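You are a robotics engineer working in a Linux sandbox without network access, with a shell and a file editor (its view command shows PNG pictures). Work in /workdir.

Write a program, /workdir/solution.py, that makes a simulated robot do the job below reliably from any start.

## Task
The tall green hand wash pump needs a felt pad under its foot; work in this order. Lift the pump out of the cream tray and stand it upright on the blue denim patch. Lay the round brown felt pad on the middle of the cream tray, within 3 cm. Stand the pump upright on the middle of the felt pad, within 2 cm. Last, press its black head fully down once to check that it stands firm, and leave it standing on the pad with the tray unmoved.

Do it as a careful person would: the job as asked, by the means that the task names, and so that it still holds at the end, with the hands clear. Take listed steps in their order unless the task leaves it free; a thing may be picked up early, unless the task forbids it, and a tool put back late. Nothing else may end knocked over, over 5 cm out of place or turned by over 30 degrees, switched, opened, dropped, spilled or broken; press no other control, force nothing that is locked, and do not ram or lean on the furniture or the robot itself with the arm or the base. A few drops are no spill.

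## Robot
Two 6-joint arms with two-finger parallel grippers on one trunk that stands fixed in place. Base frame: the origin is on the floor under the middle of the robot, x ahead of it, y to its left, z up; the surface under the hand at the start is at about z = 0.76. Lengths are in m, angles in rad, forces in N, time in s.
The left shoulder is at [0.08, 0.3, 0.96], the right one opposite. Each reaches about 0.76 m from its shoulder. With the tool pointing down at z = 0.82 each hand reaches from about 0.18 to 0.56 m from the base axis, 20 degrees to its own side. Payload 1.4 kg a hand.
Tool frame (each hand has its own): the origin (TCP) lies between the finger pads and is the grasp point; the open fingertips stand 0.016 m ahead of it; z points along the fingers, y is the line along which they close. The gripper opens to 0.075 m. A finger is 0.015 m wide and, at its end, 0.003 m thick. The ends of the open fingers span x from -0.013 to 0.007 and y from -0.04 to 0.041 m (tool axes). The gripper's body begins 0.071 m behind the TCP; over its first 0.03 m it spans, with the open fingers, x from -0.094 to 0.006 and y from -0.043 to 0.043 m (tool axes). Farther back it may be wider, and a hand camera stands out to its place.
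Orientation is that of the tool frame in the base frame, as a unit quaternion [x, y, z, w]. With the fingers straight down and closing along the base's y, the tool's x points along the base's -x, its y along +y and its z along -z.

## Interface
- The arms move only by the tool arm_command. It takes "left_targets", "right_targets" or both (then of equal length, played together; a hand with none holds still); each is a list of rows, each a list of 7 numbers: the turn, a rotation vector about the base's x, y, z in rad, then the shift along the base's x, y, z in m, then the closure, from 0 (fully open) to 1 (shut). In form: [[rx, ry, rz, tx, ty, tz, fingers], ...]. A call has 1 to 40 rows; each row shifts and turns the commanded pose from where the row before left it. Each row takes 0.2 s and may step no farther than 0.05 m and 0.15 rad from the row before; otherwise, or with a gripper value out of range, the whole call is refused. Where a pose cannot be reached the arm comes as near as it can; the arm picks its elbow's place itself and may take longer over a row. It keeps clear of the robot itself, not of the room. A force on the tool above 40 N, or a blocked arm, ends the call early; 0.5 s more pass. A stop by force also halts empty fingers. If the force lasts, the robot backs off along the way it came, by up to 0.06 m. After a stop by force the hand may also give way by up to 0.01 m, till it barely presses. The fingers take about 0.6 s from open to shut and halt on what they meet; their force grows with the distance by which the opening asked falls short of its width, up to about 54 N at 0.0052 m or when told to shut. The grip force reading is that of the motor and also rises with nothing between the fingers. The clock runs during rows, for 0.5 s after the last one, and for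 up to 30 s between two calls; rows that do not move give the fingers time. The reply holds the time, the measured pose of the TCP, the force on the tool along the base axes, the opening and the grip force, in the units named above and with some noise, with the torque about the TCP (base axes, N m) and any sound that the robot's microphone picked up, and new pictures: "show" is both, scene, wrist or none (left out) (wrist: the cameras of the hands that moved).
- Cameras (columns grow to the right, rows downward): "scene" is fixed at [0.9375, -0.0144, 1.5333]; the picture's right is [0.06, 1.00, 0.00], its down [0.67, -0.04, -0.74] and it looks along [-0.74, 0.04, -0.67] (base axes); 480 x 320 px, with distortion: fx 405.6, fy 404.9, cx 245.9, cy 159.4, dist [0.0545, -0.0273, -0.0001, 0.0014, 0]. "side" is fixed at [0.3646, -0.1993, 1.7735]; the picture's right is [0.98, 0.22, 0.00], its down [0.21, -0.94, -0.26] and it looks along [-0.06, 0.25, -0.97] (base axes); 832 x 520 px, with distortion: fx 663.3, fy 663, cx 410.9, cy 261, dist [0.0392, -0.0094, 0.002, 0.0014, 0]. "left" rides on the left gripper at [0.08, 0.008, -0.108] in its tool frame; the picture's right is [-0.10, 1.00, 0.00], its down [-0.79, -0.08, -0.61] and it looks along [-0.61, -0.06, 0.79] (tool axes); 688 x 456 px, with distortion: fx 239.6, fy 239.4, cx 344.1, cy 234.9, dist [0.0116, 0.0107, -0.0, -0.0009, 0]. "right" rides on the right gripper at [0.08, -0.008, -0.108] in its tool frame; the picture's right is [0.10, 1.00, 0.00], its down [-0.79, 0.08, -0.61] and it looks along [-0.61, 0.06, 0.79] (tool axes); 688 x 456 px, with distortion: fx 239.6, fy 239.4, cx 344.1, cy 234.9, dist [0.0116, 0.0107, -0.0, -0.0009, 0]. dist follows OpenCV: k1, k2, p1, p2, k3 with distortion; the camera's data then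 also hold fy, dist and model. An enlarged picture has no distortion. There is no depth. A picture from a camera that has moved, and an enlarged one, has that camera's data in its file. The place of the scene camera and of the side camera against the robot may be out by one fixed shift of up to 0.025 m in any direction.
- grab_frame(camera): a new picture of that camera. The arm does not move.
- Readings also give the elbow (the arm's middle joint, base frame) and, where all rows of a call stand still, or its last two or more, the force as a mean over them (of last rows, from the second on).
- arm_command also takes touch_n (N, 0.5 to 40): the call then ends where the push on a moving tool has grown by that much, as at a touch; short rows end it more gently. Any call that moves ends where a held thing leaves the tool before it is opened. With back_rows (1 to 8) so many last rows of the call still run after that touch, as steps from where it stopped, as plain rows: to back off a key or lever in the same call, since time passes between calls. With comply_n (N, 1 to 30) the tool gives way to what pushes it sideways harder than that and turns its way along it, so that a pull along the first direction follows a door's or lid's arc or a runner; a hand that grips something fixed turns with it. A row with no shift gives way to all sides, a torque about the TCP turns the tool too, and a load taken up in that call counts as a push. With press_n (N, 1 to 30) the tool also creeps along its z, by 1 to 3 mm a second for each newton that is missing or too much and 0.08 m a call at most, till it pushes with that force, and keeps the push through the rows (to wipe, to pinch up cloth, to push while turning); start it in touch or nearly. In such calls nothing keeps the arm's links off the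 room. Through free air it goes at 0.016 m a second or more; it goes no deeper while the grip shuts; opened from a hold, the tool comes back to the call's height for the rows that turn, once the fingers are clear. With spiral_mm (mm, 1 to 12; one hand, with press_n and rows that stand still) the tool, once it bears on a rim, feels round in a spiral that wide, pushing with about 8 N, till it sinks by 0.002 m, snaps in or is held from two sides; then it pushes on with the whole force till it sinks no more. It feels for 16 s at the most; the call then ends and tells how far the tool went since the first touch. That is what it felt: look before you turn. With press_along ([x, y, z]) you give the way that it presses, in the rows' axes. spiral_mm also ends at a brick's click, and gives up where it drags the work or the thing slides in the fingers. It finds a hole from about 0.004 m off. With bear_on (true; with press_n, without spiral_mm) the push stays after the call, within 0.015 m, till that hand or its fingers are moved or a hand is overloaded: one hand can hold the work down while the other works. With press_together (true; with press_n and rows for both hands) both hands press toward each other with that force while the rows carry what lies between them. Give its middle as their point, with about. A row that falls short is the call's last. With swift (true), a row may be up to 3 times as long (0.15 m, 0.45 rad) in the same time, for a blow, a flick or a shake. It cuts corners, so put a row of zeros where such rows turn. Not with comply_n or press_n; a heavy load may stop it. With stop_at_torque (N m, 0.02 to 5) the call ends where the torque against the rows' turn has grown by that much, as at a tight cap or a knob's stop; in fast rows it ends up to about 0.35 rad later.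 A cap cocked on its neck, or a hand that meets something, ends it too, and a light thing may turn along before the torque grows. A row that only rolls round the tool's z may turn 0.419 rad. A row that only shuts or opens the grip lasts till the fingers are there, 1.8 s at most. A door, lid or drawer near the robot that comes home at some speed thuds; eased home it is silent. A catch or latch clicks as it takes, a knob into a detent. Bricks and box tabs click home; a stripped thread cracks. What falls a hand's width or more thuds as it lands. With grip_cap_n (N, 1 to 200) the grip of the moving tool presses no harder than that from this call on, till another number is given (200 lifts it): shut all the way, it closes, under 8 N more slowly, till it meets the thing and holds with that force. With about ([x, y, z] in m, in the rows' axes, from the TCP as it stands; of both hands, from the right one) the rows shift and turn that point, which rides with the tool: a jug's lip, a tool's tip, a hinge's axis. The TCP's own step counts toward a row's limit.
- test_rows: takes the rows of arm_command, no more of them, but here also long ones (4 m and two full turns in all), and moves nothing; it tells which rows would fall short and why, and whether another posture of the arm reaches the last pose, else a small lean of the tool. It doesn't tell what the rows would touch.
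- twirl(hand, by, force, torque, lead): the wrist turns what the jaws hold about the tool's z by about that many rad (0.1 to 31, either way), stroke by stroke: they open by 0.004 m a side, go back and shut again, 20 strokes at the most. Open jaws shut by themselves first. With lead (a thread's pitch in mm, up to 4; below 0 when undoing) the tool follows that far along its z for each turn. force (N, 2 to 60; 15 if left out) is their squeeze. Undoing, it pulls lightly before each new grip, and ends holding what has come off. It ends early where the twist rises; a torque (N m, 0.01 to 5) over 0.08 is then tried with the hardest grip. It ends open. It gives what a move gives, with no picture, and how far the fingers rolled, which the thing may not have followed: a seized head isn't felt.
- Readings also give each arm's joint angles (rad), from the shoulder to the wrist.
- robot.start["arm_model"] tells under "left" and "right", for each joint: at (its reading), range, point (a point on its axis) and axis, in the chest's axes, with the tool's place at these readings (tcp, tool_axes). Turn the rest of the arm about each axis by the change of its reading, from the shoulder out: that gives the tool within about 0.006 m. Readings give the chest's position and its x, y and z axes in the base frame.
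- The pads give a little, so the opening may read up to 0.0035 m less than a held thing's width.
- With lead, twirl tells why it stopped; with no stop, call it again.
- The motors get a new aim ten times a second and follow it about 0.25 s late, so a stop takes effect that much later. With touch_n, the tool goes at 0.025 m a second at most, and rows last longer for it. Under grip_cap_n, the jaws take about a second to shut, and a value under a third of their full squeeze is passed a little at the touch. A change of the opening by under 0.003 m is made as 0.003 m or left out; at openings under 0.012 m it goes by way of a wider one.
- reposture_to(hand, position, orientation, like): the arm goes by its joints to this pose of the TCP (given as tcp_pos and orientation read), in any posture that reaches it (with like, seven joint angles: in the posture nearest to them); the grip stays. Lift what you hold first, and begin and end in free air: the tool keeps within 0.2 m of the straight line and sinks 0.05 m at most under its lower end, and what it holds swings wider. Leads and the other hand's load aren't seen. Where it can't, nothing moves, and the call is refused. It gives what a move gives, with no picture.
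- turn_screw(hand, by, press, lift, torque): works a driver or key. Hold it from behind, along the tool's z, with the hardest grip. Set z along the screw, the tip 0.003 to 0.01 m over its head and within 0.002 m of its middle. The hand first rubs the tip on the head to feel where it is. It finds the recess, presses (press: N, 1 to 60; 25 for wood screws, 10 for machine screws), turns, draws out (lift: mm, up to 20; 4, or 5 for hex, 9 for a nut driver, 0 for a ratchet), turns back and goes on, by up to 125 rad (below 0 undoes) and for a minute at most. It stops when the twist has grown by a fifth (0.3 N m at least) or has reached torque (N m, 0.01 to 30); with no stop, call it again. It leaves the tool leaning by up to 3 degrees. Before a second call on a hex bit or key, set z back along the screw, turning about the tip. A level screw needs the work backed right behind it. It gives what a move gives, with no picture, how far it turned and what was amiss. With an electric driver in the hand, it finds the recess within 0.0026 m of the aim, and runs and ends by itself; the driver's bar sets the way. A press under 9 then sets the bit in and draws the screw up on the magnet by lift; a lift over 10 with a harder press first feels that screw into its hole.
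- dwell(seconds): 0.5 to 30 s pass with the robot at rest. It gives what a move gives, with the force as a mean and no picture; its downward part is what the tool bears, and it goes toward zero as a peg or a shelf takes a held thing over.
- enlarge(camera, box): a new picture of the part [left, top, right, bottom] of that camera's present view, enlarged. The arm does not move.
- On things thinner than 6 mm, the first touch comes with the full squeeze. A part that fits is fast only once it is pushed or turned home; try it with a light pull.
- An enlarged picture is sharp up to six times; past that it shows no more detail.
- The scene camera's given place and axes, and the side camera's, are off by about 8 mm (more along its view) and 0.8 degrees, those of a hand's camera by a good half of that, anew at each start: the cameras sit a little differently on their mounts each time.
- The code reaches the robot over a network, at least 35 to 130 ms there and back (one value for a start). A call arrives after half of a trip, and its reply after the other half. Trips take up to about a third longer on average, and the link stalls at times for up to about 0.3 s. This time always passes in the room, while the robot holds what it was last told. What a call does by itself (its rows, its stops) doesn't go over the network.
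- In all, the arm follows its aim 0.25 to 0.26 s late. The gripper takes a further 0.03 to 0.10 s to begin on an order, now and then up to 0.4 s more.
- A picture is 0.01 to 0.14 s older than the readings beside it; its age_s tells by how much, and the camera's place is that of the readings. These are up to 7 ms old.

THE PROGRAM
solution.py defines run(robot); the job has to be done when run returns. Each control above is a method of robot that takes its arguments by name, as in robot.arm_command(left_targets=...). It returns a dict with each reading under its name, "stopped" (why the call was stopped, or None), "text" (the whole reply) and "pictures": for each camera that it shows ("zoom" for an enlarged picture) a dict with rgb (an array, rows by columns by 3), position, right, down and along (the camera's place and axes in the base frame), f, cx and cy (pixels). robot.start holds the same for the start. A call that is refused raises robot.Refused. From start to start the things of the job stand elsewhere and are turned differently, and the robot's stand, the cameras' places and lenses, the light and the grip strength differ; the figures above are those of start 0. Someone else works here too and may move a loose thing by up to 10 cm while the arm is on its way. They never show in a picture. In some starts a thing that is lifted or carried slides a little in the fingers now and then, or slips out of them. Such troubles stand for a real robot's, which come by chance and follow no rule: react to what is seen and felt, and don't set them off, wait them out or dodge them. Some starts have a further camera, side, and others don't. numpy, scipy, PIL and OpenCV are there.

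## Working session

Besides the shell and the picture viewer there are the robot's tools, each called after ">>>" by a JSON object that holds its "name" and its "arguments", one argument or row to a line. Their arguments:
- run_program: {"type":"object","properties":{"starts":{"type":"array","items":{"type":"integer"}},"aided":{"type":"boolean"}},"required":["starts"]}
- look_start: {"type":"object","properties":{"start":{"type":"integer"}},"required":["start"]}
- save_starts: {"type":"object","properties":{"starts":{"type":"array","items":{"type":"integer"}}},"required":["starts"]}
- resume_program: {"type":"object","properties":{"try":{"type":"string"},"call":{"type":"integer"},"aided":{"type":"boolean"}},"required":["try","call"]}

Start 0 reads:
time: 0.0
left_tcp_pos: [0.3974, 0.2974, 0.8848]
left_orientation: [0.005, 1.0, -0.003, 0.001]
left_contact_force: [0.0, 1.0, 0.6]
left_torque: [0.02, 0.0, -0.01]
left_width: 0.075
left_grip_force: 0.0
left_joint angles: [0.005, 0.466, 0.0, 1.628, 1.045, 1.564, -0.005]
left_elbow: [0.1991, 0.2989, 1.1959]
right_tcp_pos: [0.398, -0.3005, 0.8842]
right_orientation: [0.001, 1.0, 0.004, 0.002]
right_contact_force: [0.0, 0.2, -0.5]
right_torque: [0.02, -0.02, 0.03]
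right_width: 0.075
right_grip_force: 0.1
right_joint angles: [-0.005, 0.468, 0.0, 1.628, 1.042, 1.562, -0.003]
right_elbow: [0.199, -0.3009, 1.1961]
chest position: [-0.0, 0.0001, 0.96]
chest axes: [[1.0, 0.0, 0.0], [0.0, 1.0, 0.0], [0.0, 0.0, 1.0]]
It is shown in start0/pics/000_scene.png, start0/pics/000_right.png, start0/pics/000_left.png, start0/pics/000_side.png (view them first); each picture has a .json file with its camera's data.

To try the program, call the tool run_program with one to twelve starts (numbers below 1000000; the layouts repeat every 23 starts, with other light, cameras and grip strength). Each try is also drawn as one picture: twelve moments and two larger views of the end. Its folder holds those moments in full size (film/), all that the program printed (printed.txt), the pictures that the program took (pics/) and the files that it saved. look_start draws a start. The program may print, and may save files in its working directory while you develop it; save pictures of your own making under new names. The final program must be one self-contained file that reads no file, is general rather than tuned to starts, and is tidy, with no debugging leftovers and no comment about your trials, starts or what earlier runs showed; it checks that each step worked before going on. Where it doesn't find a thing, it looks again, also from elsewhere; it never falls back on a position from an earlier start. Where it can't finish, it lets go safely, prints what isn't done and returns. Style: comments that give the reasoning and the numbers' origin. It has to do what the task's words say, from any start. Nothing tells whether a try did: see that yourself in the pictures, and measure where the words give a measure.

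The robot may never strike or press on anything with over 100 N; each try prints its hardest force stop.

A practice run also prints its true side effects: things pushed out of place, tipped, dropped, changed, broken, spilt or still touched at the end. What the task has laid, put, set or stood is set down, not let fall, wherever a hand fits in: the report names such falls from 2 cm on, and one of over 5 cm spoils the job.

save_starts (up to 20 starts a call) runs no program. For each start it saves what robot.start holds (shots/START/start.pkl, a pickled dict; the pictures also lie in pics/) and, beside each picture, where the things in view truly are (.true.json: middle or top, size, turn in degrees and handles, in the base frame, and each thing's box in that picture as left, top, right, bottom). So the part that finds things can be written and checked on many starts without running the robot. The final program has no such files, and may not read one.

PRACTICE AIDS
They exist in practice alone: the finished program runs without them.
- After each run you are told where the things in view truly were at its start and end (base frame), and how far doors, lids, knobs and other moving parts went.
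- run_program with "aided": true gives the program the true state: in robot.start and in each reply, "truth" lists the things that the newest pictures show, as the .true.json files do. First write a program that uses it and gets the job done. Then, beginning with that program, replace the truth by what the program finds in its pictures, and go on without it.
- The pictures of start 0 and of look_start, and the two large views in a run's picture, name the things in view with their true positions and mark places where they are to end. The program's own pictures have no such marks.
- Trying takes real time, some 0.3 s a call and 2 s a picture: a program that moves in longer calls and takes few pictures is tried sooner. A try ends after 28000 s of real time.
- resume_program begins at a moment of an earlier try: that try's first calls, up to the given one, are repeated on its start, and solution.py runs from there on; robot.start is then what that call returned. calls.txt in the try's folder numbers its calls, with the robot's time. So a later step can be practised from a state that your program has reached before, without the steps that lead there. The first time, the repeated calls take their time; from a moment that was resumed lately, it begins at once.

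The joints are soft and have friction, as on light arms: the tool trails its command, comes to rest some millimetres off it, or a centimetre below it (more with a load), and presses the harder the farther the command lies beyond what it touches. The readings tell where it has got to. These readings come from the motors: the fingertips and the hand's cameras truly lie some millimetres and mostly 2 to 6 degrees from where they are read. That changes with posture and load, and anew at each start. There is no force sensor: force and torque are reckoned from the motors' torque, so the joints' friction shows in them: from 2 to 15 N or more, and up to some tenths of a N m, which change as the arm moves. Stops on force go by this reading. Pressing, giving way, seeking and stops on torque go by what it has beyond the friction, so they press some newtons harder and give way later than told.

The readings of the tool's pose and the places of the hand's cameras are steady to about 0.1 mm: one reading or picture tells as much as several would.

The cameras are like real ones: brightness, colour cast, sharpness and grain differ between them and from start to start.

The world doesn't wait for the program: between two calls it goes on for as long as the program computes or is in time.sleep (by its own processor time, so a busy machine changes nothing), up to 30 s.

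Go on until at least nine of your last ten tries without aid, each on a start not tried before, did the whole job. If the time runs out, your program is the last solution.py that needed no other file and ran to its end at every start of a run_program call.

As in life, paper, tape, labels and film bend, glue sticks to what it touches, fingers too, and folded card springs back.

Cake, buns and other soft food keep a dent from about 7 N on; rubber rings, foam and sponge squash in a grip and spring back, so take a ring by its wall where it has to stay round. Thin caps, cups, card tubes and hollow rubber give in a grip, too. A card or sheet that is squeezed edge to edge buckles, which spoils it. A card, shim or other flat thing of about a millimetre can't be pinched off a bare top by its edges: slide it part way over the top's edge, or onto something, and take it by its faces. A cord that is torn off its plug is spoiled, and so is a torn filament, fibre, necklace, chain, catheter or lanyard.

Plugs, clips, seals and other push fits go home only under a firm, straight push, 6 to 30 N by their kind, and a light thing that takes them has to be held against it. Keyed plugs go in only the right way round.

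```bash
cd /workdir; ls -laR . | head -50; cat start0/pics/*.json; nproc; free -g; python3 -c "import cv2, scipy, numpy; print(cv2.__version__, scipy.__version__, numpy.__version__)"
```

```text
.:
total 16
drwxr-xr-x  4 agent agent 4096 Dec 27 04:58 .
drwxr-xr-x 22 root  root  4096 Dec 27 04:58 ..
drwxr-xr-x  2 agent agent 4096 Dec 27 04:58 pics
drwxr-xr-x  3 agent agent 4096 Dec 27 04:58 start0

./pics:
total 8
drwxr-xr-x 2 agent agent 4096 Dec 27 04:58 .
drwxr-xr-x 4 agent agent 4096 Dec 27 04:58 ..

./start0:
total 12
drwxr-xr-x 3 agent agent 4096 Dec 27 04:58 .
drwxr-xr-x 4 agent agent 4096 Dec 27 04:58 ..
drwxr-xr-x 2 agent agent 4096 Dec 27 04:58 pics

./start0/pics:
total 1816
drwxr-xr-x 2 agent agent   4096 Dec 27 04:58 .
drwxr-xr-x 3 agent agent   4096 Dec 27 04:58 ..
-rw-r--r-- 1 agent agent    276 Jan  1  1970 000_left.json
-rw-r--r-- 1 agent agent 497158 Jan  1  1970 000_left.png
-rw-r--r-- 1 agent agent    274 Jan  1  1970 000_right.json
-rw-r--r-- 1 agent agent 414927 Jan  1  1970 000_right.png
-rw-r--r-- 1 agent agent    275 Jan  1  1970 000_scene.json
-rw-r--r-- 1 agent agent 264026 Jan  1  1970 000_scene.png
-rw-r--r-- 1 agent agent    272 Jan  1  1970 000_side.json
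-rw-r--r-- 1 agent agent 647873 Jan  1  1970 000_side.png
{"position": [0.3175, 0.3075, 0.9922], "right": [0.1085, 0.9941, -0.0066], "down": [0.7848, -0.0815, 0.6144], "along": [0.6103, -0.0719, -0.7889], "f": 239.6, "cx": 344.1, "cy": 234.9, "fy": 239.4, "dist": [0.0116, 0.0107, -0.0, -0.0009, 0], "model": "radial", "age_s": 0.029}{"position": [0.3167, -0.3099, 0.9917], "right": [-0.0953, 0.9954, 0.0073], "down": [0.7848, 0.0706, 0.6157], "along": [0.6124, 0.0644, -0.788], "f": 239.6, "cx": 344.1, "cy": 234.9, "fy": 239.4, "dist": [0.0116, 0.0107, -0.0, -0.0009, 0], "model": "radial", "age_s": 0.019}{"position": [0.9375, -0.0144, 1.5333], "right": [0.059, 0.9983, 0.0], "down": [0.6693, -0.0396, -0.7419], "along": [-0.7406, 0.0438, -0.6705], "f": 405.6, "cx": 245.9, "cy": 159.4, "fy": 404.9, "dist": [0.0545, -0.0273, -0.0001, 0.0014, 0], "model": "radial", "age_s": 0.07}{"position": [0.3646, -0.1993, 1.7735], "right": [0.9751, 0.222, 0.0], "down": [0.2145, -0.942, -0.2581], "along": [-0.0573, 0.2516, -0.9661], "f": 663.3, "cx": 410.9, "cy": 261.0, "fy": 663.0, "dist": [0.0392, -0.0094, 0.002, 0.0014, 0], "model": "radial", "age_s": 0.08}2
               total        used        free      shared  buff/cache   available
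Mem:               3           0           3           0           0           3
Swap:              0           0           0
4.12.0 1.16.1 2.3.5
```

View /workdir/start0/pics/000_scene.png

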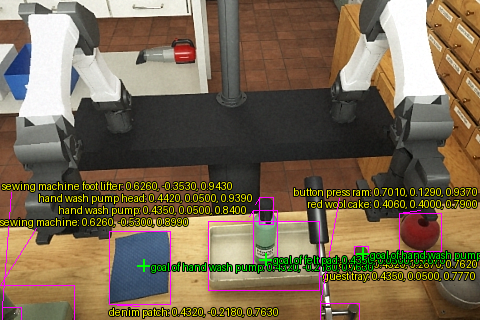

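View /workdir/start0/pics/000_side.png

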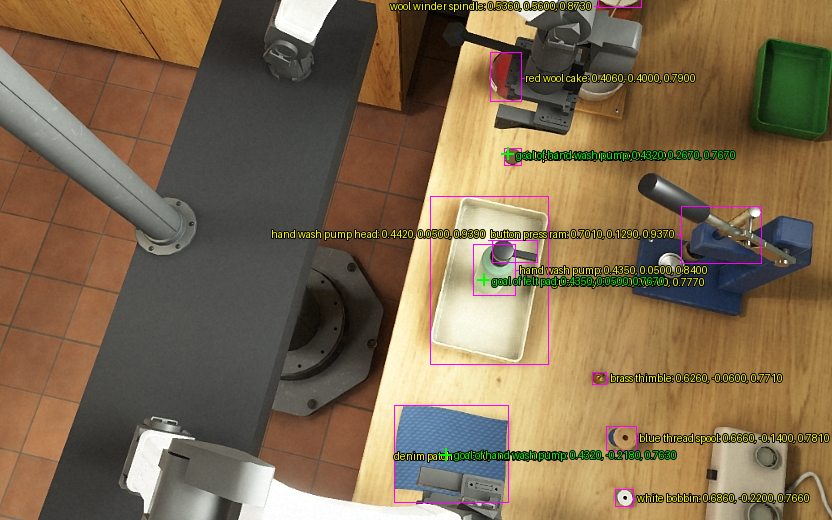

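View /workdir/start0/pics/000_left.png

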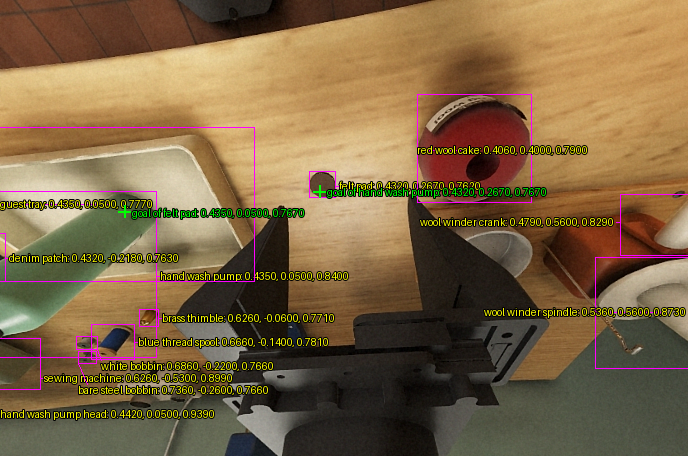

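View /workdir/start0/pics/000_right.png

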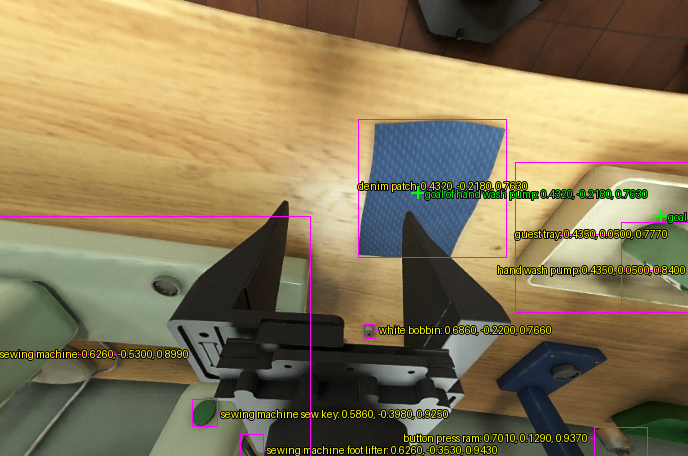

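>>> {"name": "save_starts", "arguments": {
  "starts": [0,1,2,3,4,5,6,7,8,9,10,11,12,13,14,15,16,17,18,19]
}}

```text
shots/0: start.pkl, pics/000_scene.true.json, pics/000_right.true.json, pics/000_left.true.json, pics/000_side.true.json
shots/1: start.pkl, pics/000_scene.true.json, pics/000_right.true.json, pics/000_left.true.json, pics/000_side.true.json
shots/2: start.pkl, pics/000_scene.true.json, pics/000_right.true.json, pics/000_left.true.json, pics/000_side.true.json
shots/3: start.pkl, pics/000_scene.true.json, pics/000_right.true.json, pics/000_left.true.json, pics/000_side.true.json
shots/4: start.pkl, pics/000_scene.true.json, pics/000_right.true.json, pics/000_left.true.json, pics/000_side.true.json
shots/5: start.pkl, pics/000_scene.true.json, pics/000_right.true.json, pics/000_left.true.json, pics/000_side.true.json
shots/6: start.pkl, pics/000_scene.true.json, pics/000_right.true.json, pics/000_left.true.json, pics/000_side.true.json
shots/7: start.pkl, pics/000_scene.true.json, pics/000_right.true.json, pics/000_left.true.json, pics/000_side.true.json
shots/8: start.pkl, pics/000_scene.true.json, pics/000_right.true.json, pics/000_left.true.json, pics/000_side.true.json
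shots/9: start.pkl, pics/000_scene.true.json, pics/000_right.true.json, pics/000_left.true.json, pics/000_side.true.json
shots/10: start.pkl, pics/000_scene.true.json, pics/000_right.true.json, pics/000_left.true.json, pics/000_side.true.json
shots/11: start.pkl, pics/000_scene.true.json, pics/000_right.true.json, pics/000_left.true.json, pics/000_side.true.json
shots/12: start.pkl, pics/000_scene.true.json, pics/000_right.true.json, pics/000_left.true.json, pics/000_side.true.json
shots/13: start.pkl, pics/000_scene.true.json, pics/000_right.true.json, pics/000_left.true.json, pics/000_side.true.json
shots/14: start.pkl, pics/000_scene.true.json, pics/000_right.true.json, pics/000_left.true.json, pics/000_side.true.json
shots/15: start.pkl, pics/000_scene.true.json, pics/000_right.true.json, pics/000_left.true.json, pics/000_side.true.json
shots/16: start.pkl, pics/000_scene.true.json, pics/000_right.true.json, pics/000_left.true.json, pics/000_side.true.json
shots/17: start.pkl, pics/000_scene.true.json, pics/000_right.true.json, pics/000_left.true.json, pics/000_side.true.json
shots/18: start.pkl, pics/000_scene.true.json, pics/000_right.true.json, pics/000_left.true.json, pics/000_side.true.json
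shots/19: start.pkl, pics/000_scene.true.json, pics/000_right.true.json, pics/000_left.true.json, pics/000_side.true.json
```

```bash
cd /workdir; ls -R shots/0; cat shots/0/pics/000_side.true.json; echo; python3 -c "
import pickle
s=pickle.load(open('shots/0/start.pkl','rb'))
for k,v in s.items():
    if k=='pictures':
        for c,p in v.items(): print(c,{a:(b.shape if hasattr(b,'shape') else b) for a,b in p.items()})
    else: print(k,repr(v))
"
```

```text
shots/0:
pics
start.pkl

shots/0/pics:
000_left.json
000_left.png
000_left.true.json
000_right.json
000_right.png
000_right.true.json
000_scene.json
000_scene.png
000_scene.true.json
000_side.json
000_side.png
000_side.true.json
{"time_s": 0.0, "things": [{"name": "hand wash pump", "centre": [0.435, 0.05, 0.84], "size": [0.047, 0.047, 0.152], "yaw": 90.0, "tilt": 0, "foot_top_z": [0.764, 0.916], "box": [473, 244, 515, 295]}, {"name": "denim patch", "centre": [0.432, -0.218, 0.763], "corners": [[0.348, -0.168, 0.763], [0.362, -0.285, 0.763], [0.519, -0.27, 0.763], [0.505, -0.153, 0.765]], "top_z": 0.765, "own_corners": [[0.519, -0.27, 0.763], [0.505, -0.153, 0.765], [0.348, -0.168, 0.763], [0.362, -0.285, 0.763]], "lies_open": 1.0, "box": [394, 405, 508, 502]}, {"name": "felt pad", "centre": [0.432, 0.267, 0.762], "size": [0.028, 0.028, 0.004], "yaw": -151.0, "tilt": 0, "foot_top_z": [0.76, 0.764], "box": [504, 148, 521, 165]}, {"name": "guest tray", "centre": [0.435, 0.05, 0.777], "size": [0.24, 0.14, 0.035], "yaw": 90.0, "tilt": 0, "foot_top_z": [0.76, 0.795], "box": [430, 196, 548, 364]}, {"name": "hand wash pump head", "centre": [0.442, 0.05, 0.939], "handles": [[0.435, 0.05, 0.946]], "moves": "slides", "axis": [0.0, 0.0, -1.0], "now": -0.0, "shut_open": [0.0, 0.013], "box": [492, 240, 537, 262]}, {"name": "red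 wool cake", "centre": [0.406, 0.4, 0.79], "size": [0.078, 0.078, 0.06], "yaw": -90.0, "tilt": 0, "foot_top_z": [0.76, 0.82], "box": [490, 52, 521, 101]}, {"name": "sewing machine sew key", "centre": [0.586, -0.398, 0.925], "handles": [[0.584, -0.398, 0.925]], "moves": "slides", "axis": [1.0, 0.0, 0.0], "now": -0.0, "shut_open": [0.0, 0.002]}, {"name": "sewing machine foot lifter", "centre": [0.626, -0.353, 0.943], "handles": [[0.626, -0.347, 0.948]], "moves": "turns", "axis": [1.0, 0.0, 0.0], "pivot": [0.626, -0.368, 0.93], "now": 40.0, "shut_open": [0.0, 40.0]}, {"name": "wool winder crank", "centre": [0.479, 0.56, 0.829], "handles": [[0.47, 0.56, 0.832]], "moves": "turns", "axis": [1.0, 0.0, 0.0], "pivot": [0.496, 0.56, 0.808], "now": 0.0, "shut_open": [0.0, 180.0]}, {"name": "wool winder spindle", "centre": [0.536, 0.56, 0.873], "moves": "turns", "axis": [0.0, 0.0, 1.0], "pivot": [0.536, 0.56, 0.84], "now": 0.0, "shut_open": [0.0, 90.0], "box": [598, -3, 641, 7]}, {"name": "white bobbin", "centre": [0.686, -0.22, 0.766], "size": [0.021, 0.021, 0.012], "yaw": 90.0, "tilt": 0, "foot_top_z": [0.76, 0.772], "box": [615, 489, 633, 506]}, {"name": "blue thread spool", "centre": [0.666, -0.14, 0.781], "size": [0.032, 0.032, 0.042], "yaw": 90.0, "tilt": 0, "foot_top_z": [0.76, 0.802], "box": [606, 426, 636, 450]}, {"name": "sewing machine", "centre": [0.626, -0.53, 0.899], "size": [0.4, 0.19, 0.279], "yaw": -90.0, "tilt": 0, "foot_top_z": [0.76, 1.039]}, {"name": "button press ram", "centre": [0.701, 0.129, 0.937], "moves": "slides", "axis": [0.0, 0.0, -1.0], "now": 0.0, "shut_open": [0.0, 0.076], "box": [681, 206, 761, 263]}, {"name": "brass thimble", "centre": [0.626, -0.06, 0.771], "size": [0.019, 0.019, 0.022], "yaw": 90.0, "tilt": 0, "foot_top_z": [0.76, 0.781], "box":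 [592, 372, 606, 384]}, {"name": "bare steel bobbin", "centre": [0.736, -0.26, 0.766], "size": [0.021, 0.021, 0.012], "yaw": 90.0, "tilt": 0, "foot_top_z": [0.76, 0.772]}]}
stopped None
text 'time: 0.0\nleft_tcp_pos: [0.3974, 0.2974, 0.8848]\nleft_orientation: [0.005, 1.0, -0.003, 0.001]\nleft_contact_force: [0.0, 1.0, 0.6]\nleft_torque: [0.02, 0.0, -0.01]\nleft_width: 0.075\nleft_grip_force: 0.0\nleft_joint angles: [0.005, 0.466, 0.0, 1.628, 1.045, 1.564, -0.005]\nleft_elbow: [0.1991, 0.2989, 1.1959]\nright_tcp_pos: [0.398, -0.3005, 0.8842]\nright_orientation: [0.001, 1.0, 0.004, 0.002]\nright_contact_force: [0.0, 0.2, -0.5]\nright_torque: [0.02, -0.02, 0.03]\nright_width: 0.075\nright_grip_force: 0.1\nright_joint angles: [-0.005, 0.468, 0.0, 1.628, 1.042, 1.562, -0.003]\nright_elbow: [0.199, -0.3009, 1.1961]\nchest position: [-0.0, 0.0001, 0.96]\nchest axes: [[1.0, 0.0, 0.0], [0.0, 1.0, 0.0], [0.0, 0.0, 1.0]]'
time 0.0
left_tcp_pos [0.3974, 0.2974, 0.8848]
left_orientation [0.005, 1.0, -0.003, 0.001]
left_contact_force [0.0, 1.0, 0.6]
left_torque [0.02, 0.0, -0.01]
left_width 0.075
left_grip_force 0.0
left_joint angles [0.005, 0.466, 0.0, 1.628, 1.045, 1.564, -0.005]
left_elbow [0.1991, 0.2989, 1.1959]
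right_tcp_pos [0.398, -0.3005, 0.8842]
right_orientation [0.001, 1.0, 0.004, 0.002]
right_contact_force [0.0, 0.2, -0.5]
right_torque [0.02, -0.02, 0.03]
right_width 0.075
right_grip_force 0.1
right_joint angles [-0.005, 0.468, 0.0, 1.628, 1.042, 1.562, -0.003]
right_elbow [0.199, -0.3009, 1.1961]
chest position [-0.0, 0.0001, 0.96]
chest axes [[1.0, 0.0, 0.0], [0.0, 1.0, 0.0], [0.0, 0.0, 1.0]]
scene {'position': (3,), 'right': (3,), 'down': (3,), 'along': (3,), 'f': 405.6, 'cx': 245.9, 'cy': 159.4, 'fy': 404.9, 'dist': (5,), 'model': 'radial', 'age_s': 0.07, 'rgb': (320, 480, 3)}
right {'position': (3,), 'right': (3,), 'down': (3,), 'along': (3,), 'f': 239.6, 'cx': 344.1, 'cy': 234.9, 'fy': 239.4, 'dist': (5,), 'model': 'radial', 'age_s': 0.019, 'rgb': (456, 688, 3)}
left {'position': (3,), 'right': (3,), 'down': (3,), 'along': (3,), 'f': 239.6, 'cx': 344.1, 'cy': 234.9, 'fy': 239.4, 'dist': (5,), 'model': 'radial', 'age_s': 0.029, 'rgb': (456, 688, 3)}
side {'position': (3,), 'right': (3,), 'down': (3,), 'along': (3,), 'f': 663.3, 'cx': 410.9, 'cy': 261.0, 'fy': 663.0, 'dist': (5,), 'model': 'radial', 'age_s': 0.08, 'rgb': (520, 832, 3)}
arm_model {'left': {'at': [0.00559, 0.46653, 0.0, 1.62804, 1.04475, 1.56451, -0.00436], 'range': [[-2.58309, 3.01942], [-1.53589, 2.05949], [0.0, 0.0], [0.03491, 3.05433], [-1.53589, 1.53589], [0.03491, 3.10669], [-2.05949, 2.05949]], 'point': [[0.06, 0.3, -0.0409], [0.08, 0.2999, 0.0], [0.08, 0.2999, 0.0], [0.1987, 0.2992, 0.2358], [0.4409, 0.2979, 0.1652], [0.4806, 0.2977, 0.0913], [0.4411, 0.2977, 0.0559]], 'axis': [[0.0, 0.0, -1.0], [0.0055, 1.0, 0.0], [0.0, 0.0, 0.0], [0.0055, 1.0, 0.0], [0.0055, 1.0, 0.0], [1.0, -0.0055, 0.0022], [-0.0022, 0.0063, 1.0]], 'slides': [False, False, False, False, False, False, False], 'tcp': [0.3974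, 0.2973, -0.0752], 'tool_axes': [[-1.0, 0.0099, -0.0022], [0.0099, 0.9999, -0.0063], [0.0022, -0.0063, -1.0]]}, 'right': {'at': [-0.00489, 0.46792, 0.0, 1.62769, 1.04214, 1.56294, -0.00367], 'range': [[-2.58309, 3.01942], [-1.53589, 2.05949], [0.0, 0.0], [0.03491, 3.05433], [-1.53589, 1.53589], [0.03491, 3.10669], [-2.05949, 2.05949]], 'point': [[0.06, -0.3, -0.0409], [0.08, -0.3001, 0.0], [0.08, -0.3001, 0.0], [0.1991, -0.3007, 0.2356], [0.4412, -0.3019, 0.1648], [0.4809, -0.3021, 0.0909], [0.4416, -0.3016, 0.0555]], 'axis': [[0.0, 0.0, 1.0], [0.005, 1.0, 0.0], [0.0, 0.0, 0.0], [0.005, 1.0, 0.0], [0.005, 1.0, 0.0], [-1.0, 0.005, -0.0038], [0.0038, 0.0079, -1.0]], 'slides': [False, False, False, False, False, False, False], 'tcp': [0.3981, -0.3005, -0.0757], 'tool_axes': [[-1.0, 0.0014, -0.0038], [0.0013, 1.0, 0.0079], [0.0038, 0.0079, -1.0]]}}
```

>>> {"name": "save_starts", "arguments": {
  "starts": [20,21,22,23,24,25,26,27,28,29,30,31,32,33,34,35,36,37,38,39]
}}

```text
shots/20: start.pkl, pics/000_scene.true.json, pics/000_right.true.json, pics/000_left.true.json, pics/000_side.true.json
shots/21: start.pkl, pics/000_scene.true.json, pics/000_right.true.json, pics/000_left.true.json, pics/000_side.true.json
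shots/22: start.pkl, pics/000_scene.true.json, pics/000_right.true.json, pics/000_left.true.json, pics/000_side.true.json
shots/23: start.pkl, pics/000_scene.true.json, pics/000_right.true.json, pics/000_left.true.json, pics/000_side.true.json
shots/24: start.pkl, pics/000_scene.true.json, pics/000_right.true.json, pics/000_left.true.json, pics/000_side.true.json
shots/25: start.pkl, pics/000_scene.true.json, pics/000_right.true.json, pics/000_left.true.json, pics/000_side.true.json
shots/26: start.pkl, pics/000_scene.true.json, pics/000_right.true.json, pics/000_left.true.json, pics/000_side.true.json
shots/27: start.pkl, pics/000_scene.true.json, pics/000_right.true.json, pics/000_left.true.json, pics/000_side.true.json
shots/28: start.pkl, pics/000_scene.true.json, pics/000_right.true.json, pics/000_left.true.json, pics/000_side.true.json
shots/29: start.pkl, pics/000_scene.true.json, pics/000_right.true.json, pics/000_left.true.json, pics/000_side.true.json
shots/30: start.pkl, pics/000_scene.true.json, pics/000_right.true.json, pics/000_left.true.json, pics/000_side.true.json
shots/31: start.pkl, pics/000_scene.true.json, pics/000_right.true.json, pics/000_left.true.json, pics/000_side.true.json
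shots/32: start.pkl, pics/000_scene.true.json, pics/000_right.true.json, pics/000_left.true.json, pics/000_side.true.json
shots/33: start.pkl, pics/000_scene.true.json, pics/000_right.true.json, pics/000_left.true.json, pics/000_side.true.json
shots/34: start.pkl, pics/000_scene.true.json, pics/000_right.true.json, pics/000_left.true.json, pics/000_side.true.json
shots/35: start.pkl, pics/000_scene.true.json, pics/000_right.true.json, pics/000_left.true.json, pics/000_side.true.json
shots/36: start.pkl, pics/000_scene.true.json, pics/000_right.true.json, pics/000_left.true.json, pics/000_side.true.json
shots/37: start.pkl, pics/000_scene.true.json, pics/000_right.true.json, pics/000_left.true.json, pics/000_side.true.json
shots/38: start.pkl, pics/000_scene.true.json, pics/000_right.true.json, pics/000_left.true.json, pics/000_side.true.json
shots/39: start.pkl, pics/000_scene.true.json, pics/000_right.true.json, pics/000_left.true.json, pics/000_side.true.json
```

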